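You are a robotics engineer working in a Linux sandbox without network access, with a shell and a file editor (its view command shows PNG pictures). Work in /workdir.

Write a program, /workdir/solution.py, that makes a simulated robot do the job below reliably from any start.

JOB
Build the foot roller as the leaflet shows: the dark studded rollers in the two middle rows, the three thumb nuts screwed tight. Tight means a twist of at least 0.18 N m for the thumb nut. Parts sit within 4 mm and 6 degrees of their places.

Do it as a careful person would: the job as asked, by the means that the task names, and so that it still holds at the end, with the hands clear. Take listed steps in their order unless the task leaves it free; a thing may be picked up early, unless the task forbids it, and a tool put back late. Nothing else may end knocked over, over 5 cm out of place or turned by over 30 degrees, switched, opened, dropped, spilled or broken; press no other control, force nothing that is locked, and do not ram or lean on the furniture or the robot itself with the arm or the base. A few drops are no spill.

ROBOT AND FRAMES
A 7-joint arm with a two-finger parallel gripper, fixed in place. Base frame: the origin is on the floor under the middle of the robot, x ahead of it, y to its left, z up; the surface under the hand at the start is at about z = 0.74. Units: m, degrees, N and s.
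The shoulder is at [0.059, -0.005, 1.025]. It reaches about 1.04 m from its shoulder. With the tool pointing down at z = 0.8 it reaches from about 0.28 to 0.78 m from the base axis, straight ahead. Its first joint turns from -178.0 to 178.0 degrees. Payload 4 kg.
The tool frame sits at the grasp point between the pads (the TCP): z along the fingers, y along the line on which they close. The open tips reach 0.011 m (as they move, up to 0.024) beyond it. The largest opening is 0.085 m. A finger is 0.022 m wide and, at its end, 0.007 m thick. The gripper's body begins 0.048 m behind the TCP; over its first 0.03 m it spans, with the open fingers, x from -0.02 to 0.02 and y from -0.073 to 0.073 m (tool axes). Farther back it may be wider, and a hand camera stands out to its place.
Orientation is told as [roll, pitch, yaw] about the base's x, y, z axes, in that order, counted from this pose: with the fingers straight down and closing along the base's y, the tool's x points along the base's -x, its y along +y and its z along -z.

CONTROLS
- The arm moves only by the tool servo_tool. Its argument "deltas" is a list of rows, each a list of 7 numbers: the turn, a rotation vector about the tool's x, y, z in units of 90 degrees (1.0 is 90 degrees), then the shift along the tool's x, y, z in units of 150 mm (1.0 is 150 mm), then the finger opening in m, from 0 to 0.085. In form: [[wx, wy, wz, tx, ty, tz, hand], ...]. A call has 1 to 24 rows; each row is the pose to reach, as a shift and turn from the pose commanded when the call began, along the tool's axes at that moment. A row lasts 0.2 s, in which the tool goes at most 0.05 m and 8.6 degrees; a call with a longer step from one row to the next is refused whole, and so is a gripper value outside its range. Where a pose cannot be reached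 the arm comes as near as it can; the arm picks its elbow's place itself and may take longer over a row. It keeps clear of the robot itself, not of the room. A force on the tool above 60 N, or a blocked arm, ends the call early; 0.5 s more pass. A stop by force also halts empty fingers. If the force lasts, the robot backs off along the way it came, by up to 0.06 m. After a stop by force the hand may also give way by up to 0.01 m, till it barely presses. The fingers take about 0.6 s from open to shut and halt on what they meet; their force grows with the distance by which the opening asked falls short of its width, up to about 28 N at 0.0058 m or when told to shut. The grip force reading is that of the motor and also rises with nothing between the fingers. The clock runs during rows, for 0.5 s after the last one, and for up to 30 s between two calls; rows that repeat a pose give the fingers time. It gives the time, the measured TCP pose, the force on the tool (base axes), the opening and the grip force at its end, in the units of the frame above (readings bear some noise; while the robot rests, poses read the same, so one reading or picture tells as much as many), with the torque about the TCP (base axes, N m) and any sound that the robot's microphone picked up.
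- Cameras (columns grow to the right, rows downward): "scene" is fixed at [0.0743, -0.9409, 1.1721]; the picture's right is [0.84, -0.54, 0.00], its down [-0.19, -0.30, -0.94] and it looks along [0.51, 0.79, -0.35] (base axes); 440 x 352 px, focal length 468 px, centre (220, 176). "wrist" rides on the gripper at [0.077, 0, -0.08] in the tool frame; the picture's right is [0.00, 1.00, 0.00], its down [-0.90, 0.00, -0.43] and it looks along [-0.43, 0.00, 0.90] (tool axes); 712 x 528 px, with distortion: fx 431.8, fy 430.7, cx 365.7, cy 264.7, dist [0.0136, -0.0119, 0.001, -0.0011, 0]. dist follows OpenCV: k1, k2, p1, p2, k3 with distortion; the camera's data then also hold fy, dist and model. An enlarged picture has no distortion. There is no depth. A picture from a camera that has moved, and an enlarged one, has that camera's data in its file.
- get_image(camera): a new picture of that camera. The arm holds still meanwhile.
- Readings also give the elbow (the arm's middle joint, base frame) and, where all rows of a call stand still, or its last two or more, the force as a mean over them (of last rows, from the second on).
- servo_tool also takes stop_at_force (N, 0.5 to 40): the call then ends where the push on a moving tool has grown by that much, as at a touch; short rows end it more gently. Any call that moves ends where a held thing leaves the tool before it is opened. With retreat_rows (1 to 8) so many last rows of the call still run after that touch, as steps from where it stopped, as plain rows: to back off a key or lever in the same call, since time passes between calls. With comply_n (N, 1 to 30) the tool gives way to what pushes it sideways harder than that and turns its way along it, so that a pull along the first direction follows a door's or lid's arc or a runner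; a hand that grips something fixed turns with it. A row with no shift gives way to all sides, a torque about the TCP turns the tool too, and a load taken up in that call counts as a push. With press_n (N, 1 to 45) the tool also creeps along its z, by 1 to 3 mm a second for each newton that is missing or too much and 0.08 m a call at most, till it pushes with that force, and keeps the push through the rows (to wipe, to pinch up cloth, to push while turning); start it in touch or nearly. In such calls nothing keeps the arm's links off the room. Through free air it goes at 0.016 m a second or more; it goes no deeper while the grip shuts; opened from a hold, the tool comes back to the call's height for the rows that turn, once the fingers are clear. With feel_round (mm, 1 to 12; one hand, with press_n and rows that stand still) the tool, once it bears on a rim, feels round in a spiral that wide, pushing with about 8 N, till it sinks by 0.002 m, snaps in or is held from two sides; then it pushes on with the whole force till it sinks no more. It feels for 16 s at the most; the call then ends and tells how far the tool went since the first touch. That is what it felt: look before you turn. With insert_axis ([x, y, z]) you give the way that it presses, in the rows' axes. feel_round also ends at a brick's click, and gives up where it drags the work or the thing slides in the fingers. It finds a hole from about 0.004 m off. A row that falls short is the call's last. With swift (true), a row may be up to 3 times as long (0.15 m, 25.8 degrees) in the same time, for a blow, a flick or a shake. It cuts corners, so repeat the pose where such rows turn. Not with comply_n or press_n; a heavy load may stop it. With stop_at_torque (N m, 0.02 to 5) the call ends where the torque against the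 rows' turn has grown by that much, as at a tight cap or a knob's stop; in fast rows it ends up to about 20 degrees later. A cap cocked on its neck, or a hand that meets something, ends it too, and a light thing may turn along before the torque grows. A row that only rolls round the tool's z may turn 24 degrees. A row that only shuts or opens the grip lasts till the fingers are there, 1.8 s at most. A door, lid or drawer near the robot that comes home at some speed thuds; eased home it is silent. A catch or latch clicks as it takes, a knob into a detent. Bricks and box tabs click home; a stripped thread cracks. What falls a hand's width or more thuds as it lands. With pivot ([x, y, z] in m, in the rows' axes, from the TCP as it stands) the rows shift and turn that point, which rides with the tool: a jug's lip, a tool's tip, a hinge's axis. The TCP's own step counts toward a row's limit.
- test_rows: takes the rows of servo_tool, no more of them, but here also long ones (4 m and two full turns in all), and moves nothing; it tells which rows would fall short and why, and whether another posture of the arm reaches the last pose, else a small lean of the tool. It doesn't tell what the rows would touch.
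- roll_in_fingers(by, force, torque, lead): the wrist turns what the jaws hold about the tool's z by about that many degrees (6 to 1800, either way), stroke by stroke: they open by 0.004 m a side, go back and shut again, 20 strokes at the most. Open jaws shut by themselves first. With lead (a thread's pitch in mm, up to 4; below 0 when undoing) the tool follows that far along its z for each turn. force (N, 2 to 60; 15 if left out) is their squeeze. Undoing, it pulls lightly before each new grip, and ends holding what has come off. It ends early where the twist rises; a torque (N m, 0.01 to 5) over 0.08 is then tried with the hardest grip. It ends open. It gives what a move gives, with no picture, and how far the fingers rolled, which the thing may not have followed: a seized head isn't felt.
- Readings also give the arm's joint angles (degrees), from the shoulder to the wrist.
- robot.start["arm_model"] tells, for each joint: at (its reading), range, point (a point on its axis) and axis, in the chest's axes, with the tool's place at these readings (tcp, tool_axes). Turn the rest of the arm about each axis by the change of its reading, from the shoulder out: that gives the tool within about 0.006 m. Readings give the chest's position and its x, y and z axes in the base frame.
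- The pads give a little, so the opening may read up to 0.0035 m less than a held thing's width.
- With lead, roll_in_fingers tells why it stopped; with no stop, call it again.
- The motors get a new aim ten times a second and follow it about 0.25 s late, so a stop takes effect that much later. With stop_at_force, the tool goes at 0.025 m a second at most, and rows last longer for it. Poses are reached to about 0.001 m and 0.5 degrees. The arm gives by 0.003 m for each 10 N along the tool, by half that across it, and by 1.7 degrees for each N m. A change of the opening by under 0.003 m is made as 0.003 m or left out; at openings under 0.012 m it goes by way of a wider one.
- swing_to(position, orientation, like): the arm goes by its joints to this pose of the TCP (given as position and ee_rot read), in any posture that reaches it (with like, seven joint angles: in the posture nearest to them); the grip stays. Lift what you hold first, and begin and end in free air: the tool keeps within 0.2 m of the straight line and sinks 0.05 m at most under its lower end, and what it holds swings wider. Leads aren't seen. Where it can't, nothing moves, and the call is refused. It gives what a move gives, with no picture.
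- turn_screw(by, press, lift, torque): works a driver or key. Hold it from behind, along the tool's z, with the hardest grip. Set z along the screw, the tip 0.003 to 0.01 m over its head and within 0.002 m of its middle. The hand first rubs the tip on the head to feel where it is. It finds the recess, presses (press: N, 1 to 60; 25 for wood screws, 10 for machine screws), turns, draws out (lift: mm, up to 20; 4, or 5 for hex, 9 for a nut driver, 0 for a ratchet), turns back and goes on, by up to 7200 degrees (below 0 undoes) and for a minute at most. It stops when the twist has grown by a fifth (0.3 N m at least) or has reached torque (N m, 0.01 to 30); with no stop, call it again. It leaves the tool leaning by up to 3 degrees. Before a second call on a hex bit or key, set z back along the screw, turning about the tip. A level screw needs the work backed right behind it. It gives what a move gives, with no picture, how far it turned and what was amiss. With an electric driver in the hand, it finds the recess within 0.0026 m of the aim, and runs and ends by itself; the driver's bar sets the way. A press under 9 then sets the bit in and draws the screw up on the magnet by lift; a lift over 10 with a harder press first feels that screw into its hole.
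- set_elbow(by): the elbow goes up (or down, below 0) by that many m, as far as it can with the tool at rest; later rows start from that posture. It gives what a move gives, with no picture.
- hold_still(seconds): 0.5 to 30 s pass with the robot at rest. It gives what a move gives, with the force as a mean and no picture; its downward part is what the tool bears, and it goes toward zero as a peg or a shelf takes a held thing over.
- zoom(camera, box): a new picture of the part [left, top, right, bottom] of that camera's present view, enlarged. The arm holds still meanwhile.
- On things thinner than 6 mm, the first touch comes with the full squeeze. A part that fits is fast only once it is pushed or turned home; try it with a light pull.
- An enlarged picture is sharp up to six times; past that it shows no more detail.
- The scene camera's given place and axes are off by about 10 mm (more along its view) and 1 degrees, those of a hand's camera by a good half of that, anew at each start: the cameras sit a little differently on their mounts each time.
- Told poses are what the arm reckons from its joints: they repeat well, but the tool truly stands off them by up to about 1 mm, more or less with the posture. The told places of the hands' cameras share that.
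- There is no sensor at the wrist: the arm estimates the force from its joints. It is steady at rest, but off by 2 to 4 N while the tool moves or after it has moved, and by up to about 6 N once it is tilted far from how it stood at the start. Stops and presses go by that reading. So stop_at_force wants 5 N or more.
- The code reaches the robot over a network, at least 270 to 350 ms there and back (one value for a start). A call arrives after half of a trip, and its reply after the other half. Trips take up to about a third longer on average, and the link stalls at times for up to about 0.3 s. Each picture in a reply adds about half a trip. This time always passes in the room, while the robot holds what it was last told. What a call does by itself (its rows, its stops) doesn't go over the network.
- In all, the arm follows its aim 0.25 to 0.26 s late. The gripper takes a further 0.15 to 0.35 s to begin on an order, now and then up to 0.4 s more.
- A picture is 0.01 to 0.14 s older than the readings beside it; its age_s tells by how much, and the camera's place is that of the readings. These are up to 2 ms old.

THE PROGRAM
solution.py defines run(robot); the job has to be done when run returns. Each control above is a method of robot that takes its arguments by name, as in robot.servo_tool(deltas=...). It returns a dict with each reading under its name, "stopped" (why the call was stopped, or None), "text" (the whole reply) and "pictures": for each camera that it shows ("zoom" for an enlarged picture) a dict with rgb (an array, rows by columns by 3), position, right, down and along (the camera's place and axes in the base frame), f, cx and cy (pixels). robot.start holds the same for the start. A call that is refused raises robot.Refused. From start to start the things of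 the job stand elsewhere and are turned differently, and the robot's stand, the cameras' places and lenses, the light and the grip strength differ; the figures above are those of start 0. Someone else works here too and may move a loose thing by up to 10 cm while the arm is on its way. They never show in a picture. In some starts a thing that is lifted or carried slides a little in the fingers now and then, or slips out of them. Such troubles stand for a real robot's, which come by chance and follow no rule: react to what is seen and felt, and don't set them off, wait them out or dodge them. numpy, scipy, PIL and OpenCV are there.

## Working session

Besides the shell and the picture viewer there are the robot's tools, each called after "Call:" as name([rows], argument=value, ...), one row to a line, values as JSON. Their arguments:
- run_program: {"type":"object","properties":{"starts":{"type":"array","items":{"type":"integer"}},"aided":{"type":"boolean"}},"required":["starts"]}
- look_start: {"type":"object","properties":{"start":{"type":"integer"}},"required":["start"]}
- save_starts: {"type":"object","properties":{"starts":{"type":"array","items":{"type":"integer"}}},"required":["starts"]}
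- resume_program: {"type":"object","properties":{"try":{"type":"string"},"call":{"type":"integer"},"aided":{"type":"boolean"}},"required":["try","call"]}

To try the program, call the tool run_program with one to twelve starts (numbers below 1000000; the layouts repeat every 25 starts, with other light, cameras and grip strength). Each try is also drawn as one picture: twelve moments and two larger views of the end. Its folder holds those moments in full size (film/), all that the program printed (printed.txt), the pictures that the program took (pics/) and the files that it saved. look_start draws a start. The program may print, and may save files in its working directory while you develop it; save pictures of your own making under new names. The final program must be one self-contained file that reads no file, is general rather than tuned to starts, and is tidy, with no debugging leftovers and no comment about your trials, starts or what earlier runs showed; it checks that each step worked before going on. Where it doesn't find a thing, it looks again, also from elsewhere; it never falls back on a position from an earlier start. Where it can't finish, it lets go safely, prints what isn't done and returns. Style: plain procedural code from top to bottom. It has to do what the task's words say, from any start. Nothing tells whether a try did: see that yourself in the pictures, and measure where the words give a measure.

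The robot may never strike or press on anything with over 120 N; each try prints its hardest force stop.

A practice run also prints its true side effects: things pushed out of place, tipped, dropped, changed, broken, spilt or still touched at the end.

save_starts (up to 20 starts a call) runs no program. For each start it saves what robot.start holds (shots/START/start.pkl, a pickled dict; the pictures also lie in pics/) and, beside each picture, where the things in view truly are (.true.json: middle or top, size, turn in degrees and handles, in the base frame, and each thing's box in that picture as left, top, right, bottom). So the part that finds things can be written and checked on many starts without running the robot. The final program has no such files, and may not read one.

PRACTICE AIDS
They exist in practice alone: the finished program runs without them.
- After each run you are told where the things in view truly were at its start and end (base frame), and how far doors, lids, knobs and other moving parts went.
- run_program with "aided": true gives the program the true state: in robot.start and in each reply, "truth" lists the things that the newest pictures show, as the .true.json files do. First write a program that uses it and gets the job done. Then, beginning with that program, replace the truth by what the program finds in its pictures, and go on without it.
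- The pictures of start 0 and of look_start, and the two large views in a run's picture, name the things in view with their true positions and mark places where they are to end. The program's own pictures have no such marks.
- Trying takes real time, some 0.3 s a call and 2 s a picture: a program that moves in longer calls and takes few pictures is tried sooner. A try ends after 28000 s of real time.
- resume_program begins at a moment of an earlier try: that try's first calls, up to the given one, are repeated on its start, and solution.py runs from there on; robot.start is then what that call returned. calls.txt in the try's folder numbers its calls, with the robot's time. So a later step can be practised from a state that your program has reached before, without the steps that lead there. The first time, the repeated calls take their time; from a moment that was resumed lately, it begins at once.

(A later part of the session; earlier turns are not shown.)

```bash
cd /workdir; cat src/p6_steps.py src/dev.py src/stress3.py
```

```text
# ---------------------------------------------------------------- the steps

def holding():
    return S.held is not None and S.width > 0.012


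def in_fingers(kind, place):
    """A part in the tool frame once the jaws have centred and squared it."""
    x, z = place[:3, 0] * (1, 0, 1), place[:3, 2] * (1, 0, 1)
    if kind == "nut":
        x, z = (np.cross(-Y, z), z) if S.width > 0.021 else (X, Y * np.sign(place[1, 2]))
    elif kind == "rail" and abs(place[1, 2]) > 0.7:
        z = Y
    else:
        z = np.cross(x, Y) * -np.sign(x[0])
    x, z = x / norm(x), z / norm(z)
    return thing(kind, pose(place[:3, 3] * (1, 0, 1), np.c_[x, np.cross(z, x), z]))


def straighten():
    """Brings the arm back to its usual posture if it has drifted from it."""
    if abs(S.joints[2]) > 40 or abs(S.joints[4]) > 60 or S.joints[5] < 0:
        rise()


def see_again(part):
    """Finds a loose part again from close by; it may have been moved. Tells whether it is there, or hidden."""
    view = look()
    kind, point = part.kind, part.place[:3, 3]
    level = abs(point[2] - resting_height(kind, point)) < 0.002 and part.place[2, 2] > 0.99
    same = judge([view], kind, part.place, LEVEL_SPREAD if level else np.divide(FREE_SPREAD[kind], 3))
    found = level_parts(view, kind, np.r_[point[:2], resting_height(kind, point)], 0.2, 0.001) if level else []
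    others = [one for one in built_parts() + S.loose if one is not part] + [S.frame]
    best = max([same] + [one for one in found if not overlap(one, others)], key=lambda one: one.merit)
    if best.merit > 0:
        unmoved = gap(same.place, part.place)[0] < 0.004 and same.merit > 0.8 * best.merit
        part.place = (same if unmoved else best).place
    return best.merit > 0 or seen_edges(view, kind, part.place, screens())[1] < 0.5


def reach_for(part, grasp):
    """Brings the open fingers round a loose part. Gives the grasp as it was last planned, or None."""
    for _ in range(4):
        if not travel(raised(grasp.tool, LOOK_UP), grasp.opening):
            break
        better = plan_grasp(part) if see_again(part) else None
        if better is None:
            break
        grasp = better
        if near(raised(grasp.tool, LOOK_UP), S.tool, 0.006, 8) and grasp.opening == S.opening:
            align(raised(grasp.tool, LOOK_UP))
            move(grasp.tool, step=0.005, touch=7)
            if gap(S.tool, grasp.tool)[0] < 0.004 and align(grasp.tool):
                return grasp
            move(raised(S.tool, LOOK_UP))
            break
    S.missed.append(grasp.tool)
    return None


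def pick(part, grasp):
    """Takes a loose part. Tells whether the fingers hold it firmly enough to build it in."""
    grasp = reach_for(part, grasp)
    S.loose = [one for one in S.loose if one is not part]
    if grasp is None:
        return False
    if between_rollers(part):
        move(shifted(S.tool, -3 * PRESS * Z), step=0.002)
    set_fingers(0)
    S.held = in_fingers(part.kind, inv(S.tool) @ part.place)
    if not holding():
        S.missed.append(grasp.tool)
        return False
    lift = max(LOOK_UP, GRIPS[part.kind].hover)
    return move(shifted(S.tool, lift * Z), step=0.015) and holding() and grasp.firm


def drag(part):
    """Draws a part that the fingers have no room to grip to a freer spot, with the fingertips resting on it.

    A round part rolls half as far as they go, so it is taken along in short strokes that keep it under them.
    """
    plan = plan_drag(part)
    if not (plan and travel(shifted(plan.tool, LOOK_UP * Z), OPEN / 10)):
        return
    set_fingers(0)
    strokes = 1 if part.kind == "rail" else round(norm(plan.way) / STROKE)
    for start in np.arange(strokes) / strokes:
        if not move(shifted(plan.tool, start * plan.way), step=0.005, touch=7):
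            break
        move(shifted(S.tool, -0.008 * Z), step=0.002, touch=6)
        move(shifted(S.tool, -PRESS * Z), step=0.002)
        move(shifted(S.tool, (1 if part.kind == "rail" else 2 / strokes) * plan.way), step=0.004, touch=20)
        move(shifted(S.tool, 0.012 * Z), step=0.004)
    move(shifted(S.tool, LOOK_UP * Z), step=0.01)


def release():
    """Opens the fingers a little and draws them up."""
    opening = GRIPS[S.held.kind].opening
    S.held = None
    set_fingers(opening)
    move(raised(S.tool, LOOK_UP), step=0.01)


def see_held(view):
    """Finds where the part now sits in the fingers; it may have slid."""
    kind, guess = S.held.kind, view.tool @ S.held.place
    seen = fit([view], kind, guess, (0.001, 0.0006, 0.0005, 0.3, 0.7, 0.3))
    places = around(guess, steps_to(0.02, 0.001), [0], steps_to(0.012, 0.002), [0], steps_to(24, 3), [0])
    slid = fit([view], kind, best_of([view], kind, places), (0.003, 0.0006, 0.003, 0.3, 3, 0.3))
    if slid.match > seen.match + 0.04:
        seen = slid
    if seen.match > 0.25:
        S.held.place = inv(view.tool) @ seen.place
    return seen.match > 0.25


def see_frame(view, *others):
    """Finds the frame, with what is built into it, as it shows from here behind these things."""
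    spread = (0.002, 0.002, 0.0006, 0.15, 0.15, 0.7)
    guess = on_table(S.frame.place)
    seen = fit([view], "frame", guess, spread, others)
    places = around(guess, *[steps_to(0.012, 0.001)] * 2, [0], [0], [0], steps_to(3, 1))
    pushed = fit([view], "frame", best_of([view], "frame", places, others), spread, others)
    if pushed.match > seen.match + 0.04:
        seen = pushed
    if seen.match > 0.3:
        S.frame.place = seen.place
    return seen.match > 0.3


def insert(seat):
    """Sets the held part into its seat. Tells whether it went all the way down."""
    hover = GRIPS[S.held.kind].hover * Z
    plan = plan_seating(S.frame.place @ seat)
    for _ in range(5):
        if plan is None or not travel(shifted(plan.tool, hover)) or not holding():
            return False
        view = look()
        if not (holding() and see_held(view) and see_frame(view, thing(S.held.kind, S.tool @ S.held.place))):
            return False
        plan = plan_seating(S.frame.place @ seat)
        if plan is None or not near(shifted(plan.tool, hover), S.tool, 0.005, 4):
            continue
        align(shifted(plan.tool, hover))
        if holding():
            move(shifted(plan.tool, -0.001 * Z), step=0.004, touch=6)
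        if not holding():
            return False
        move(shifted(S.tool, -PRESS * Z), step=0.002)
        proud = S.tool[2, 3] - plan.tool[2, 3]
        move(shifted(S.tool, PRESS / 2 * Z))
        if proud < 0.002:
            return holding()
        move(shifted(S.tool, hover - proud * Z), step=0.01)
    return False


def lies_in(part, seat, slack=0.0):
    """Whether a part lies in that seat, or no more than the slack above it."""
    off = inv(S.frame.place @ seat) @ part.place
    upright = off[2, 2] if part.kind == "nut" else abs(off[0, 0])
    unrolled = part.kind != "rail" or abs(off[2, 2]) > 0.95
    return abs(off[:2, 3]).max() < 0.0035 and -0.0035 < off[2, 3] < 0.0035 + slack and upright > 0.996 and unrolled


def sits_right(kind, seat):
    """Looks whether a part that has been let go lies in its seat."""
    view = look()
    see_frame(view, thing(kind, S.frame.place @ seat))
    seen = fit([view], kind, S.frame.place @ seat, (0.002, 0.002, 0.002, 2, 2, 2), [S.frame], reaches=(10, 6, 4, 3, 2))
    return seen.match > 0.25 and surface([view], seen)[0] > 0.6 and lies_in(seen, seat)


def twist(point, by, torque):
    """Turns the nut with the tool at that point. Tells whether the twist rose to that torque."""
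    if not align(pose(point, attitude(S.yaw))):
        return False
    try:
        reply = S.robot.roll_in_fingers(by=by, force=15, torque=torque, lead=NUT_LEAD)
    except S.robot.Refused:
        return False
    read(reply, reply["joint angles"][-1] - S.joints[-1])
    S.opening = round(S.width, 3)
    return "torque asked" in (reply["stopped"] or "")


def tighten(seat):
    """Screws the nut that sits on a stud down and as tight as asked or as the grip allows. Tells whether it is down."""
    straighten()
    point = carry(S.frame.place @ seat, (TIP - 0.002) * Z)
    grip = pose(point, attitude(easy_yaw(point)))
    if not (travel(raised(grip, LOOK_UP), NUT_GRIP.opening) and see_frame(look())):
        return False
    grip[:3, 3] = point = carry(S.frame.place @ seat, (TIP - 0.002) * Z)
    align(raised(grip, LOOK_UP))
    move(grip, step=0.005, touch=7)
    snug = near(S.tool, grip, 0.004, 3) and any(twist(point, 720, SNUG_TORQUE) for _ in range(5))
    if snug and not any(twist(point, 45, torque) for torque in TIGHT_TORQUES):
        S.undone.append("a thumb nut is screwed down, but the fingers slip on it before it feels tight")
    set_fingers(max(S.opening, NUT_GRIP.opening))
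    move(raised(S.tool, LOOK_UP), step=0.01)
    return snug


def rests():
    """The ways in which the held part may be set down, best first: each with the height of its middle."""
    kind, as_held = S.held.kind, pose(axes=(S.tool @ S.held.place)[:3, :3])
    ways = [pose(HALF[kind][2] * Z, turn(yaw * Z)) for yaw in (90, 45, 135)]
    if kind == "nut":
        ways += [pose((KNURL + 0.005) * Z, turn(yaw * Z) @ turn(90 * Y)) for yaw in (90, -90, 0, 180)]
    if kind == "rail":
        # Set on its edge just past its balance, a rail that lay on its side tips upright.
        ways += [pose(0.0175 * Z, turn(yaw * Z) @ turn(roll * X)) for yaw in (90, 45, 135) for roll in (33, -33)]
    return ways + [shifted(as_held, (0.003 - carry(as_held, skin(solids(kind)[0], 0.01))[:, 2].min()) * Z)]


def put_aside():
    """Sets what the fingers hold down on a free spot of the table and lets go."""
    if holding():
        placed = placed_solids(surroundings())
        spots = [np.array([x, y, TABLE]) for x in (0.43, 0.39) for y in steps_to(0.45, 0.05)]
        spots.sort(key=lambda point: norm(point - S.tool[:3, 3]))
        for way, point in product(rests(), spots):
            rest = shifted(way, point)
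            free = distances(carry(rest, skin(solids(S.held.kind)[0], 0.01)), placed).min() > 0.03
            plan = plan_seating(rest) if free else None
            if plan and travel(shifted(plan.tool, LOOK_UP / 2 * Z)):
                move(shifted(plan.tool, -0.012 * Z), step=0.004, touch=6)
                break
            if not holding():
                break
    if S.held:
        release()


def build_in(steps):
    """Does one of these steps, which all take the same kind of part. Gives the step that is done, or None."""
    kind = steps[0].kind
    slack = NUT_TRAVEL * (kind == "nut")
    parts = [one for one in S.loose if one.kind == kind]
    part, step = next(((part, step) for part, step in product(parts, steps) if lies_in(part, step.seat, slack)),
                      (None, steps[0]))
    if part:
        S.loose = [one for one in S.loose if one is not part]
    else:
        # What lies on top of something goes first, then what is nearest.
        parts.sort(key=lambda one: (one.place[2, 3] < resting_height(kind, one.place[:3, 3]) + 0.004,
                                    gap(one.place, S.frame.place @ step.seat)[0]))
        straighten()
        part, grasp = next(((part, grasp) for part in parts if (grasp := plan_grasp(part))), (None, None))
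        if parts and (part is None or len(S.missed) > 2):
            S.missed = []
            return drag(part or parts[0])
        if not (part and pick(part, grasp) and insert(shifted(step.seat, slack * Z))):
            return None
        release()
        if kind != "nut":
            return step if sits_right(kind, step.seat) else None
    return step if kind != "nut" or tighten(step.seat) and sits_right(kind, step.seat) else None


def work_through(steps):
    """Does the steps kind by kind, taking stock anew after each mishap. Gives those that are left."""
    failures = 0
    while steps and failures < ATTEMPTS:
        done = build_in([step for step in steps if step.kind == steps[0].kind])
        if done:
            S.built, S.missed = S.built + [done], []
            steps, failures = [step for step in steps if step is not done], 0
        else:
            put_aside()
            take_stock(steps[0].kind, S.tool[:3, 3], ASIDES[failures % len(ASIDES)])
            failures += 1
    return steps


def run(robot):
    S.robot, S.opening, S.held = robot, OPEN, None
    S.yaw = easy_yaw(np.array(robot.start["position"])) + robot.start["joint angles"][-1]
    read(robot.start)

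    # How the camera sits on the hand, by how much that may be off, and the rollers' colours once they are seen.
    camera = robot.start["pictures"]["wrist"]
    S.mount = inv(S.tool) @ pose(camera["position"], np.c_[camera["right"], camera["down"], camera["along"]])
    S.doubt, S.palettes = 0.006, {}

    # The frame, the leaflet and trays, the loose parts, the steps done, the grasps that failed, and what is amiss.
    S.frame, S.fixtures, S.loose, S.built, S.missed, S.undone = None, [], [], [], [], []

    steps = [SimpleNamespace(kind=kind, seat=pose(place, turn(yaw * Z))) for kind, place, yaw in STEPS]
    if any(survey(aside) for aside in ASIDES):
        steps = work_through(steps)
    else:
        S.undone.append("the frame and its leaflet were not found")
    rise()
    for kind, name in NAMES.items():
        if count := sum(step.kind == kind for step in steps):
            S.undone.append(f"{count} x {name} not in place")
    print("Not done: " + "; ".join(S.undone) + "." if S.undone else "The foot roller is built.")


# ================================================================ development wrapper (not in the final program)
import pickle, time, traceback
np.set_printoptions(precision=1, suppress=True, linewidth=200)
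LOG = open("log.txt", "w", buffering=1)
D = SimpleNamespace(n=0, calls=0, time=0, truth=None, depth=0, notes=[])
def log(*a): print(f"[{D.calls:3d} {D.time:5.0f}]", "  " * D.depth, *a, file=LOG)
def _rel(a, b):
    d = inv(a) @ b
    return np.r_[d[:3, 3] * 1000, Rotation.from_matrix(d[:3, :3]).as_rotvec(degrees=True)]
def _tool(t):
    y, l = yaw_and_lean(t[:3, :3])
    return f"{t[:3,3]*1000} y{y:.0f} l{norm(l):.0f}"
def _true(kind, p):
    T = [t for t in D.truth or [] if kind in t["name"] and "leaflet" not in t["name"]]
    if not T: return ""
    t = min(T, key=lambda t: norm(np.array(t["centre"]) - p))
    return f"err {(p - t['centre'])*1000} (tilt {t['tilt']} yaw {t['yaw']})"
class Spy:
    def __init__(s, r): s.r, s.start = r, r.start; s.Refused = r.Refused
    def __getattr__(s, name):
        def call(**k):
            D.calls += 1
            r = globals()["stress"](s.r, k) if name == "servo_tool" and "stress" in globals() else getattr(s.r, name)(**k)
            D.time = r.get("time_s", D.time)
            if name == "get_image":
                D.n += 1; D.truth = r.get("truth")
                p = dict(r["pictures"]["wrist"]); p["jpg"] = cv2.imencode(".png", p.pop("rgb"))[1]
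                st = {k: v for k, v in vars(S).items() if k != "robot"}
                pickle.dump(dict(p, tool=S.tool, width=S.width, truth=D.truth, state=st), open(f"v{D.n:03d}.pkl", "wb"))
            if name == "servo_tool" and len(k["deltas"]) == 3 and abs(norm(k["deltas"][-1][3:6]) * 0.15 - PRESS) < 1e-5: log("press", r["force"], r["position"])
            if name == "roll_in_fingers": log("roll:", r["stopped"], r.get("fingers rolled"), r["position"], r["torque"], r["gripper_width"], repr(r["text"][-160:]) if not r.get("fingers rolled") else "")
            elif r.get("stopped"): log("STOP", name, r["stopped"][8:42], r["position"], r["force"], r["gripper_width"])
            if "sound" in r and r["sound"]: log("SOUND", r["sound"]); D.notes.append(f"sound@{D.calls}")
            return r
        return call
def _wrap(name, after=None, before=None, quiet=False):
    f = globals()[name]
    def g(*a, **k):
        if before: before(*a, **k)
        D.depth += 1; t = time.process_time()
        r = f(*a, **k)
        D.depth -= 1; t = time.process_time() - t
        if r is False or r is None and name.startswith("plan"): D.notes.append(f"{name}@{D.calls}")
        if not quiet or not r: log(name, r if isinstance(r, (bool, np.bool_)) or r is None else "", after(r, *a, **k) if after else "", f"cpu{t:.0f}" if t > 4 else "")
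        return r
    globals()[name] = g
_fit = fit
def fit(*a, **k):
    r = _fit(*a, **k); D.fits = getattr(D, "fits", [])[-3:] + [r]; return r
_wrap("survey", lambda r, *a: f"v{D.n} missing {[missing(k) for k in GRIPS]} least merit {min([p.merit for p in S.loose], default=0):.2f}")
_wrap("calibrate", lambda r, *a: f"mount {S.mount[:3,3]*1000} frame {S.frame and S.frame.place[:2,3]*1000}")
_wrap("plan_grasp", lambda r, p: r and f"{_tool(r.tool)} open {r.opening:.3f} stretch {stretch(r.tool):.3f}", quiet=True)
def _desc(p):
    ax = p.place[:3, 2 if p.kind == "nut" else 0]
    return f"{p.kind[:3]}{p.place[:3,3]*1000} ax{(ax*100).round()} zz{p.place[2,2]:.2f} m{p.match:.2f}/{p.merit:.2f} {_true(p.kind, p.place[:3,3])}"
def _e(*a): D.l0 = list(S.loose)
_wrap("examine", lambda r, k, p: f"v{D.n} at {p[:2]*1000} -> " + " | ".join(_desc(q) for q in S.loose if not any(q is o for o in D.l0)), _e)
_wrap("take_stock", lambda r, k, *a: f"missing {[missing(k) for k in GRIPS]}")
_wrap("put_aside", lambda r: _tool(S.tool))
_wrap("travel", lambda r, g, *a: f"{_tool(g)} at {_tool(S.tool)}", quiet=True)
_wrap("see_again", lambda r, p: f"v{D.n} {p.place[:3,3]*1000} {_true(p.kind, p.place[:3,3])} tool {_tool(S.tool)} j{S.joints.round()}")
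def _b(v): D.h0 = S.held.place.copy()
_wrap("see_held", lambda r, v: f"v{D.n} slid {_rel(D.h0, S.held.place)} m {D.fits[-2].match:.2f}/{D.fits[-1].match:.2f} {_true(S.held.kind, (v.tool@S.held.place)[:3,3])}", _b)
def _c(v, *a): D.f0 = S.frame.place.copy()
_wrap("see_frame", lambda r, v, *a: f"v{D.n} {_rel(D.f0, S.frame.place)} m {D.fits[-2].match:.2f}/{D.fits[-1].match:.2f} {_true('frame', S.frame.place[:3,3]+0.0345*Z)}", _c)
_wrap("pick", lambda r, p, g: f"w {S.width} {_tool(S.tool)} firm {g.firm}", quiet=True)
_wrap("insert", lambda r, s: f"{_tool(S.tool)} j{S.joints.round()} off {(carry(inv(S.frame.place@s), (S.tool@S.held.place)[:3,3]))*1000 if S.held else ''}")
_wrap("sits_right", lambda r, k, s: f"{_rel(S.frame.place@s, D.fits[-1].place)} m {D.fits[-1].match:.2f} {_true(k, (S.frame.place@s)[:3,3])}")
_wrap("tighten")
_wrap("plan_drag", lambda r, p: r and f"{_tool(r.tool)} way {r.way*1000}")
_wrap("drag", lambda r, p: _tool(S.tool))
_wrap("build_in", None, lambda s: log("---", s[0].kind, s[0].seat[:3,3]*1000), quiet=True)
_run = run
def _resume(robot):
    p = pickle.load(open(RESUME, "rb")); vars(S).update(p["state"]); S.robot = robot; S.undone = []; S.missed = []
    read(robot.hold_still(seconds=0.5))
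    steps = [SimpleNamespace(kind=kind, seat=pose(place, turn(yaw * Z))) for kind, place, yaw in STEPS]
    steps = [s for s in steps if not any(b.kind == s.kind and near(b.seat, s.seat, 0.001, 1) for b in S.built)]
    S.held = None
    take_stock(steps[0].kind, S.tool[:3, 3], 0)
    if globals().get("ONLY_KIND"): steps = [s for s in steps if s.kind == steps[0].kind]
    print("left:", [s.kind for s in work_through(steps)], S.undone); rise()
def run(robot):
    try: (_resume if "RESUME" in globals() else _run)(Spy(robot))
    except Exception: log(traceback.format_exc()); print(traceback.format_exc()[-600:])
    print("notes:", " ".join(D.notes)[:300], "| pics", D.n, "calls", D.calls, "cpu", round(time.process_time()))

# ---- dev only: lets go of the carried part somewhere along its way, to practise the recovery
STRESS = SimpleNamespace(rng=None, held=None, left=0, count={}, p=0.75, most=2)
def stress(robot, k):
    rows = np.array(k["deltas"])
    T = STRESS
    if T.rng is None: T.rng = np.random.default_rng(int(robot.start["pictures"]["wrist"]["rgb"].sum()) + 1)
    if not holding() or rows[0, 6] > 0: return robot.servo_tool(**k)
    if T.held is not S.held:
        T.held, n = S.held, len(S.built)
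        T.count[n] = T.count.get(n, 0) + 1
        far = norm((S.tool[:3, 3] - S.frame.place[:3, 3])[:2])
        T.left = max(0.04, far + T.rng.uniform(-0.12, 0.2)) if T.count[n] == 1 and T.rng.random() < {"nut": 0.8, "rail": 0.5}.get(S.held.kind, 0.12) else 9
    lengths = np.cumsum(norm(np.diff(np.vstack([np.zeros(3), rows[:, 3:6] * 0.15]), axis=0), axis=1))
    if lengths[-1] < T.left or "stop_at_force" in k and k["stop_at_force"] < 8:
        T.left -= lengths[-1]
        return robot.servo_tool(**k)
    i = int(np.searchsorted(lengths, T.left))
    rows = rows[:i + 4]
    rows[max(0, i - 1):, 6] = S.width + 0.008
    T.left = 9
    robot.servo_tool(deltas=rows.tolist())
    r = dict(robot.servo_tool(deltas=[[0, 0, 0, 0, 0, 0, S.width + 0.008]] * 2))
    r["gripper_width"], r["stopped"] = 0.0, "stopped STRESS drop"
    return r
```

```bash
cd /workdir; cat tmp/lg.sh; cat tmp/sh.sh; tmp/lg.sh 035_start41 0 90 190 | head -60
```

```text
#!/bin/bash
# lg.sh run from to
awk -v a=$2 -v b=$3 '{n=substr($0,2,index($0,"]")-2); split(n,x," "); if (x[1]+0>=a && x[1]+0<=b) print}' /workdir/runs/$1/log.txt | sed 's/  */ /g' | cut -c1-${4:-170}
#!/bin/bash
/workdir/tmp/lg.sh $1 ${2:-0} ${3:-99999} 160 | grep -v "press\|survey\|take_stock\|build_in\|see_frame\|roll:\|force on the\|---\|see_held" | uniq | head -${4:-40}
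[ 38 75] calibrate True mount [ 74. 3.6 -73.3] frame [636.8 -47.4] 
[ 38 75] survey v11 missing [0, 0, 0, 0] least merit 0.50 cpu23
[ 38 75] --- studded [-26. 59.5 33. ]
[ 46 114] see_again True v12 [553.5 176.1 762.6] err [1.5 0.1 0.6] (tilt 0 yaw -90.0) tool [552.4 173.9 810.2] y-90 l0 j[ 10. 45. -15. 89. 14. 48. 59.] 
[ 60 139] STOP servo_tool STRESS drop [0.6105, 0.0173, 0.8192] [2.7, 1.0, 2.4] 0.0
[ 60 139] travel False [611. 17.3 818.4] y-92 l0 at [610.5 17.3 819.2] y-93 l0 
[ 60 139] insert False [610.5 17.3 819.2] y-93 l0 j[ -7. 47. -16. 81. 14. 54. 75.] off [ 0.1 0.6 28.8] 
[ 60 139] build_in None 
[ 62 143] put_aside None [611.1 16.7 848.9] y-93 l0 
[ 90 194] survey v19 missing [0, 0, 0, 0] least merit 0.26 cpu19
```

```bash
cd /workdir; tmp/lg.sh 035_start41 90 99999 200 | grep -v "press\|survey\|take_stock\|build_in\|roll:\|force on the\|---" | head -120
```

```text
[ 99 229] examine None v22 at [612. 12.] -> stu[608.3 13.5 778.5] ax[ -6. 100. 4.] zz1.00 m0.36/0.32 err [ 1.3 -0.5 0.5] (tilt 6 yaw -87.0) 
[104 242] see_again True v23 [607.8 13.9 779.1] err [ 0.8 -0.1 1.1] (tilt 6 yaw -87.0) tool [607.8 13.3 827.3] y94 l2 j[ 14. 46. 24. 83. -23. 56. -69.] 
[115 258] see_held True v24 slid [-1.5 0.5 0.6 0. -2.1 -0.2] m 0.33/0.54 err [ 0.8 -2. 1.3] (tilt 2 yaw -92.0) 
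[115 258] see_frame True v24 [-0.1 0.2 1.4 0.2 -0.4 -0.1] m 0.62/0.62 err [ 1.3 -1.7 0.9] (tilt 0 yaw -92.0) 
[122 269] insert True [612.7 14.6 791.7] y88 l2 j[ 17. 50. 27. 83. -23. 52. -77.] off [-0.1 -0.3 1.1] 
[126 274] see_frame True v25 [-0.2 0. -0. 0. 0.1 0. ] m 0.68/0.68 err [ 1.2 -1.7 0.9] (tilt 0 yaw -92.0) 
[126 274] sits_right True [ 0.2 -0.4 0.6 -1.4 -0.4 -0.2] m 0.51 err [-0.2 -1.4 0.4] (tilt 0 yaw -92.0) 
[131 282] see_again True v26 [677.5 174.5 763.4] err [ 1.5 -1.5 1.4] (tilt 0 yaw -90.0) tool [678.5 176.6 810. ] y90 l0 j[ 26. 59. 26. 57. -24. 68. -93.] 
[147 309] see_held True v27 slid [-0.3 0.5 -0. -0. 0.2 0.1] m 0.52/0.52 err [ 1. -1.7 1.9] (tilt 1 yaw -92.0) 
[147 309] see_frame True v27 [ 0.1 -0.1 -0.1 -0.2 0. -0. ] m 0.59/0.59 err [ 1.3 -1.8 0.9] (tilt 0 yaw -92.0) 
[154 320] insert True [664.2 10.8 793. ] y88 l0 j[ 13. 55. 25. 70. -23. 59. -78.] off [0.1 0.1 0.9] 
[158 325] see_frame True v28 [ 0.1 0. -0. 0.1 -0. 0. ] m 0.59/0.59 err [ 1.4 -1.8 0.8] (tilt 0 yaw -92.0) 
[158 325] sits_right True [ 0.4 0. 0.8 -1.3 -0.5 -0.2] m 0.51 err [ 1.1 -2.1 0.4] (tilt 0 yaw -92.0) 
[163 333] see_again True v29 [739.8 177.6 761.8] err [ 1.8 1.6 -0.2] (tilt 0 yaw -90.0) tool [740.4 173.8 813.3] y90 l15 j[ 13. 66. 17. 40. -32. 76. -88.] 
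[175 356] see_held True v30 slid [-2.3 0.2 -1.6 -0. 0.5 -0. ] m 0.27/0.34 err [ 0.1 -2. -2.2] (tilt 1 yaw -92.0) 
[175 356] see_frame True v30 [-0.8 0.4 -0.5 -0. -0.1 -0.1] m 0.59/0.59 err [ 0.6 -1.3 0.3] (tilt 0 yaw -92.0) 
[182 368] insert True [ 607.5 -106.9 792.7] y89 l15 j[-10. 52. 17. 78. -32. 61. -52.] off [ 0.1 0. -1.8] 
[186 372] see_frame True v31 [ 0.3 0.1 -0.2 -0. 0. -0.1] m 0.61/0.61 err [ 0.9 -1.3 0.1] (tilt 0 yaw -92.0) 
[186 372] sits_right True [-0.6 0.2 0.7 -0.9 -0.1 0.3] m 0.48 err [ 0.7 -0.8 -0.4] (tilt 0 yaw -92.0) 
[191 382] see_again True v32 [677.8 303.2 763.6] err [ 1.8 -0.8 1.6] (tilt 0 yaw -90.0) tool [678.2 305.7 811. ] y90 l0 j[ 33. 66. 24. 39. -23. 78. -108.] 
[205 408] see_held True v33 slid [-0. 0.5 -0.1 0. 0.1 -0. ] m 0.53/0.53 err [ 0.8 -2.3 1.5] (tilt 0 yaw -92.0) 
[205 408] see_frame True v33 [ 0.1 -0.4 0.5 -0.1 0.1 0.2] m 0.60/0.60 err [ 1. -1.7 0.6] (tilt 0 yaw -92.0) 
[212 419] insert True [ 660.9 -107.8 792.4] y88 l0 j[ 1. 56. 24. 68. -22. 60. -68.] off [ 0.1 -0.6 0.9] 
[216 425] see_frame True v34 [-0.3 0.2 0.3 0.1 0.1 0.1] m 0.59/0.59 err [ 0.6 -1.5 0.9] (tilt 0 yaw -92.0) 
[216 425] sits_right True [-0.1 -0.7 0.7 -0.9 -0.3 -0.1] m 0.52 err [-0.3 -1.7 0.5] (tilt 0 yaw -92.0) 
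[221 434] see_again True v35 [615.1 164.5 760.2] err [ 1.1 -11.5 -1.8] (tilt 0 yaw -90.0) tool [615.4 177.2 810.2] y90 l0 j[ 30. 51. 24. 74. -22. 59. -93.] 
[224 437] see_again True v36 [615.2 163.8 760.6] err [ 1.2 -12.2 -1.4] (tilt 0 yaw -90.0) tool [618.2 164.1 807.8] y90 l0 j[ 28. 51. 24. 75. -22. 58. -91.] 
[240 464] see_held True v37 slid [8.7 0.3 6. 0. 4. 0.2] m 0.16/0.40 err [ 1.1 -2.9 2.8] (tilt 4 yaw -92.0) 
[240 464] see_frame True v37 [ 0.4 -0.2 0.6 0.1 0.1 0.1] m 0.55/0.55 err [ 1. -1.8 1.5] (tilt 0 yaw -92.0) 
[243 467] see_held True v38 slid [ 1.2 0.2 -1.9 0. -4.3 -0.2] m 0.41/0.48 err [-0.2 -2.3 0.7] (tilt 12 yaw -91.0) 
[243 467] see_frame True v38 [-0.6 0.3 -0. -0. -0. 0. ] m 0.60/0.60 err [ 0.4 -1.5 1.5] (tilt 0 yaw -92.0) 
[246 471] see_held True v39 slid [-0. -0. 0.1 0. 0. -0.1] m 0.51/0.51 err [ 0.1 -2. 1.1] (tilt 11 yaw -92.0) 
[246 471] see_frame True v39 [ 0.2 -0.1 0.2 -0. 0.1 -0. ] m 0.57/0.57 err [ 0.6 -1.5 1.7] (tilt 0 yaw -92.0) 
[253 482] insert True [557.8 4.7 788.7] y88 l8 j[ 14. 41. 20. 105. -25. 31. -70.] off [ 0.1 -0.3 -0.2] 
[257 487] see_frame True v40 [ 0. -0. -0.4 -0.1 -0. 0. ] m 0.54/0.54 err [ 0.7 -1.6 1.4] (tilt 0 yaw -92.0) 
[257 487] sits_right True [ 0.3 0.2 0. 0.4 -0.4 -0.2] m 0.62 err [ 1.3 -1.9 0.7] (tilt 23 yaw -92.0) 
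[262 497] see_again True v41 [739.8 304.2 762.9] err [1.8 0.2 0.9] (tilt 0 yaw -90.0) tool [736. 302.1 812.5] y91 l17 j[ 25. 63. 17. 47. -32. 61. -94.] 
[265 502] see_again True v42 [739.6 303.2 762.5] err [ 1.6 -0.8 0.5] (tilt 0 yaw -90.0) tool [739.8 297.6 813.3] y90 l30 j[ 14. 69. 8. 38. -39. 71. -89.] 
[281 530] see_held True v43 slid [-0.3 0.5 -0.4 0. 0.1 -0. ] m 0.62/0.62 err [ 0.8 -1.4 -0.1] (tilt 1 yaw -91.0) 
[281 530] see_frame True v43 [ 0.3 0.8 -1.6 -0.1 -0.1 -0.3] m 0.56/0.56 err [ 1. -0.8 -0.2] (tilt 0 yaw -92.0) 
[288 541] insert True [716.3 4.1 793.2] y88 l30 j[-10. 66. 8. 50. -38. 75. -64.] off [ 0.3 -0.2 0.4] 
[292 547] see_frame True v44 [-0. 0. -0.3 0. -0. -0.1] m 0.60/0.50 err [ 1. -0.7 -0.5] (tilt 0 yaw -92.0) 
[292 547] sits_right True [-0.1 -0.2 0.8 0.6 0.1 -0.1] m 0.52 err [ 0.8 -1.7 -0.9] (tilt 0 yaw -92.0) 
[297 556] see_again True v45 [553.6 304.2 762.3] err [1.6 0.2 0.3] (tilt 0 yaw -90.0) tool [553.3 304.9 811.1] y90 l0 j[ 43. 50. 22. 76. -20. 57. -107.] 
[314 586] see_held True v46 slid [-0.9 0.5 0.5 0. 0.1 -0.1] m 0.50/0.50 err [-0. -1.7 1.1] (tilt 1 yaw -92.0) 
[314 586] see_frame True v46 [-0.5 -0.9 1.8 0.1 0.2 0.1] m 0.53/0.53 err [ 0.5 -1.6 1.3] (tilt 0 yaw -92.0) 
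[321 598] insert True [ 556.2 -104.4 791.4] y89 l0 j[ 1. 45. 21. 94. -21. 45. -62.] off [-0.1 -0.1 -0.1] 
[325 603] see_frame True v47 [ 0. -0.1 0.1 -0. -0. -0. ] m 0.48/0.48 err [ 0.5 -1.7 1.3] (tilt 0 yaw -92.0) 
[325 603] sits_right True [-0.2 -0.4 0.2 -0.8 -0.1 0.3] m 0.62 err [-0.3 -1.7 0.9] (tilt 0 yaw -91.0) 
[330 613] see_again True v48 [615.8 304.1 762.5] err [1.8 0.1 0.5] (tilt 0 yaw -90.0) tool [616.5 305.2 810.4] y90 l0 j[ 38. 58. 22. 60. -21. 66. -106.] 
[347 644] see_held True v49 slid [-0.8 0.5 0.4 -0. 0.1 0. ] m 0.50/0.49 err [ 0.8 -1.8 1.9] (tilt 0 yaw -92.0) 
[347 644] see_frame True v49 [ 1.1 0.4 -0.6 -0.1 -0.1 0.1] m 0.52/0.58 err [ 1.6 -1.3 0.8] (tilt 0 yaw -92.0) 
[354 655] insert True [ 713.2 -108.5 792.2] y88 l0 j[ -2. 63. 21. 51. -20. 70. -73.] off [-0.3 0.1 0.6] 
[358 660] see_frame True v50 [ 0. -0.3 0. 0.1 -0. 0.1] m 0.57/0.57 err [ 1.6 -1.7 0.8] (tilt 0 yaw -92.0) 
[358 660] sits_right True [-0.1 -0.3 0.4 -0.5 -0.2 -0.2] m 0.61 err [ 0.7 -1.3 0.7] (tilt 0 yaw -92.0) 
[364 672] see_again True v51 [ 645.9 -252.3 762.6] err [ 0.9 -2.3 0.6] (tilt 0 yaw -90.0) tool [ 641.9 -252.5 813.1] y-180 l20 j[-34. 47. -10. 86. -5. 30. 32.] 
[380 700] see_held True v52 slid [-0.1 0.6 -0.1 -0. -0.2 -0. ] m 0.77/0.76 err [ 1.1 -1. 1. ] (tilt 0 yaw -92.0) 
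[380 700] see_frame True v52 [ 0.6 0.1 0.4 0.1 0.2 -0.1] m 0.53/0.53 err [ 2.2 -1.6 1.2] (tilt 0 yaw -92.0) 
[387 712] insert True [635.2 71.6 810.6] y178 l20 j[ 14. 41. 7. 100. -2. 19. -9.] off [-0.2 -0.5 0.3] 
[391 717] see_frame True v53 [ 0.3 0.1 -0.1 0.1 -0. 0.1] m 0.50/0.50 err [ 2.6 -1.5 1.1] (tilt 0 yaw -92.0) 
[391 717] sits_right True [-0.7 -0.5 1. 0.1 -0.3 -0. ] m 0.78 err [ 1.9 -0.6 0.7] (tilt 0 yaw -92.0) 
[396 726] see_again True v54 [ 645.7 -304.3 762.4] err [ 0.7 -2.3 0.4] (tilt 0 yaw -90.0) tool [ 641.6 -303.6 813.9] y-180 l20 j[-39. 50. -11. 79. -3. 34. 35.] 
[407 748] STOP servo_tool STRESS drop [0.6341, -0.1072, 0.8571] [1.1, -0.5, 1.3] 0.0
[407 748] travel False [632.9 -47.4 850.7] y178 l20 at [ 634.1 -107.2 857.1] y179 l20 
[407 748] insert False [ 634.1 -107.2 857.1] y179 l20 j[-16. 37. -5. 96. -3. 27. 14.] off [ 3. -59.5 46.4] 
[409 752] put_aside None [ 634.5 -106.8 887.3] y179 l20 
[446 824] examine None v64 at [ 640. -191.] -> rai[ 641.2 -188.9 751.2] ax[-100. 3. -1.] zz0.15 m0.76/0.56 err [ 0.2 -0.9 2.2] (tilt 90 yaw 91.0) cpu15
[446 824] plan_grasp None None 
[451 847] see_again True v65 [ 645.2 -356.9 762.9] err [ 0.2 -2.9 0.9] (tilt 0 yaw -90.0) tool [ 640.4 -356.8 813.1] y180 l20 j[-20. 56. 35. 73. -55. 53. 71.] 
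[467 874] see_held True v66 slid [ 0.1 -0.6 -0.1 0. 0.2 -0. ] m 0.70/0.71 err [ 1.3 -2.2 0.9] (tilt 1 yaw -92.0) 
[467 874] see_frame True v66 [ 0.1 -0.5 1.2 0. -0. 0. ] m 0.54/0.54 err [ 1.4 -2.6 1.5] (tilt 0 yaw -92.0) 
[474 886] insert True [632.4 -47.8 810.8] y178 l20 j[ 18. 44. 37. 102. -58. 31. 53.] off [ 0.5 -0.1 -0.2] 
[478 891] see_frame True v67 [-0. 0. -0. 0.1 0. 0. ] m 0.48/0.48 err [ 1.3 -2.5 1.5] (tilt 0 yaw -92.0) 
[478 891] sits_right True [-0.7 -0.2 1. -0.2 -0.6 0.1] m 0.75 err [ 0.4 -2.4 1. ] (tilt 0 yaw -92.0) 
[478 891] plan_grasp None None 
[478 891] plan_drag [ 641.8 -197. 787.2] y-174 l10 way [-66.2 -7. 0. ] 
[489 918] drag None [ 576.5 -204.4 822.7] y-174 l10 
[489 918] put_aside None [ 576.5 -204.4 822.7] y-174 l10 
[527 994] examine None v77 at [ 584. -198.] -> rai[ 579.1 -196.3 753. ] ax[-100. 4. -0.] zz-0.04 m0.71/0.69 err [-1.9 -2.3 4. ] (tilt 90 yaw 88.0) cpu14
[535 1029] see_again True v78 [ 579. -196.7 751.7] err [-2. -2.7 2.7] (tilt 90 yaw 88.0) tool [ 489.6 -190.8 810.8] y178 l2 j[-16. 38. 10. 101. -6. 40. 27.] 
[543 1042] pick False w 0.0201 [ 488.5 -191.6 817.9] y178 l3 firm False 
[550 1060] put_aside None [ 381.2 -290.5 785.5] y-90 l57 
[588 1141] examine None v88 at [ 423. -198.] -> rai[ 418.3 -196.6 749.6] ax[ 1. 100. -1.] zz0.61 m0.46/0.36 err [-2.7 1.4 -0.4] (tilt 0 yaw -1.0) cpu15
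[594 1169] see_again True v89 [ 418.4 -196.6 749.6] err [-2.6 1.4 -0.4] (tilt 0 yaw -1.0) tool [ 384.7 -198.5 798.4] y-87 l38 j[-96. 53. -51. 136. -11. -6. 167.] 
[604 1184] pick False w 0.0 [ 402.8 -199.1 777.4] y-87 l38 firm False 
[606 1188] put_aside None [ 385. -198.4 799.5] y-87 l38 
[645 1268] examine None v99 at [ 430. -198.] -> rai[ 427.6 -195.3 748.5] ax[ 6. 100. -1.] zz0.61 m0.43/0.33 err [-2.4 3.7 -1.5] (tilt 0 yaw -4.0) cpu15
[650 1295] see_again True v100 [ 428.2 -195.2 748.6] err [-1.8 3.8 -1.4] (tilt 0 yaw -4.0) tool [ 388.8 -285.1 797.8] y-90 l39 j[-100. 54. -49. 123. -4. 7. 163.] 
[655 1305] see_again True v101 [ 428.2 -195.2 748.5] err [-1.8 3.8 -1.5] (tilt 0 yaw -4.0) tool [ 393.7 -199.9 798.9] y-83 l46 j[-100. 64. -55. 118. 5. 26. 154.] 
[658 1309] see_again True v102 [ 428.6 -195.2 748.6] err [-1.4 3.8 -1.4] (tilt 0 yaw -4.0) tool [ 391.2 -247.4 798.1] y-90 l39 j[-98. 53. -50. 130. 6. 0. 150.] 
[661 1314] see_again True v103 [ 428.5 -195.2 748.4] err [-1.5 3.8 -1.6] (tilt 0 yaw -4.0) tool [ 394.2 -200.1 798.7] y-83 l46 j[-100. 64. -55. 118. 7. 26. 152.] 
[671 1328] pick False w 0.0053 [ 412.5 -200.8 775.6] y-82 l47 firm False 
[673 1332] put_aside None [ 393.7 -199.5 797.1] y-82 l47 
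[711 1410] examine None v113 at [ 444. -205.] -> rai[ 446. -202.1 747.1] ax[20. 98. -1.] zz0.93 m0.47/0.31 err [ 2. -1.1 -2.9] (tilt 0 yaw -11.0) cpu13
[716 1433] see_again True v114 [ 447.3 -202.7 747.9] err [ 3.3 -1.7 -2.1] (tilt 0 yaw -11.0) tool [ 429. -194. 804.4] y75 l29 j[ 1. 33. 19. 135. -49. -12. -41.] 
[727 1449] pick False w 0.0184 [ 439.4 -196.4 817.6] y75 l28 firm False 
[731 1458] put_aside None [ 430. -195.6 811.4] y90 l20 
[769 1536] examine None v124 at [ 430. -198.] -> rai[ 431.8 -200.2 747.8] ax[ 2. 100. -1.] zz0.93 m0.44/0.31 err [ 2.8 -1.2 -2.2] (tilt 0 yaw -1.0) cpu15
[774 1563] see_again True v125 [ 433. -200.5 748. ] err [ 4. -1.5 -2. ] (tilt 0 yaw -1.0) tool [ 409.8 -194.8 804.3] y85 l30 j[-26. 32. -9. 142. -42. -27. -33.] 
[785 1579] STOP servo_tool in row 6: the held thing left the [0.4232, -0.1947, 0.8157] [1.3, -1.4, 0.9] 0.0
[785 1579] pick False w 0.0 [ 423.2 -194.7 815.7] y86 l28 firm False 
[787 1582] put_aside None [ 413.1 -194.9 844. ] y86 l28 
[825 1661] examine None v135 at [ 430. -198.] -> rai[ 429. -198.5 746.2] ax[ 8. 100. -1.] zz0.87 m0.42/0.21 err [-3. -0.5 -3.8] (tilt 0 yaw -5.0) cpu14
[831 1688] see_again False v136 [ 429. -198.5 746.2] err [-3. -0.5 -3.8] (tilt 0 yaw -5.0) tool [ 451.7 -247.7 800.4] y91 l35 j[ 11. 63. 52. 82. -15. 69. -54.] 
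[831 1688] pick False w 0.0296 [ 451.7 -247.7 800.4] y91 l35 firm False 
[831 1688] put_aside None [ 451.7 -247.7 800.4] y91 l35 
[834 1695] travel False [ 560. -100. 1050.] y91 l35 at [ 555.6 -106.6 1041.1] y90 l35 
[870 1769] examine None v146 at [ 430. -198.] -> rai[ 429.6 -199.7 748.3] ax[ 8. 100. 0.] zz0.62 m0.45/0.36 err [-2.4 -1.7 -1.7] (tilt 0 yaw -5.0) cpu15
[870 1769] plan_drag [ 431.7 -199.9 789.6] y180 l0 way [-66.6 0. 0. ] 
[880 1808] drag None [ 364.9 -200. 824.6] y-180 l0 
[880 1808] put_aside None [ 364.9 -200. 824.6] y-180 l0 
[918 1883] examine None v156 at [ 374. -198.] -> rai[ 373.2 -200.7 748.8] ax[33. 94. -1.] zz0.91 m0.45/0.36 err [ 2.2 -2.7 -1.2] (tilt 0 yaw -19.0) cpu16
[923 1909] see_again True v157 [ 373.6 -200.7 748.7] err [ 2.6 -2.7 -1.3] (tilt 0 yaw -19.0) tool [ 350. -197.1 804.3] y-105 l31 j[-94. 43. -45. 135. -21. 6. 155.] 
[933 1923] pick False w 0.0 [ 363. -201.3 782.3] y-105 l32 firm False 
[935 1928] put_aside None [ 350.3 -196.9 804.6] y-105 l32 
[973 2008] examine None v167 at [ 388. -198.] -> rai[ 382.7 -204.6 748.3] ax[39. 92. 1.] zz1.00 m0.52/0.51 err [-0.3 -1.6 -1.7] (tilt 0 yaw -23.0) cpu16
[978 2036] see_again True v168 [ 382.8 -204.3 750.1] err [-0.2 -1.3 0.1] (tilt 0 yaw -23.0) tool [ 384.2 -200.5 799.3] y67 l19 j[ 10. 38. 37. 120. -5. 29. -87.] 
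[995 2064] see_held True v169 slid [-0.1 0.7 0.1 -0. 0. -0.2] m 0.69/0.67 err [ 0.8 -1.2 -0.1] (tilt 1 yaw 88.0) 
[995 2064] see_frame True v169 [ 0.3 1.8 -0.5 0.1 -0. 0.1] m 0.22/0.52 err [ 1.7 -0.7 1. ] (tilt 0 yaw -92.0) 
[1002 2076] insert True [ 629.3 -165.4 810.4] y178 l20 j[-27. 43. -12. 96. 6. 23. 13.] off [ 0.4 -0.4 -0. ] 
```

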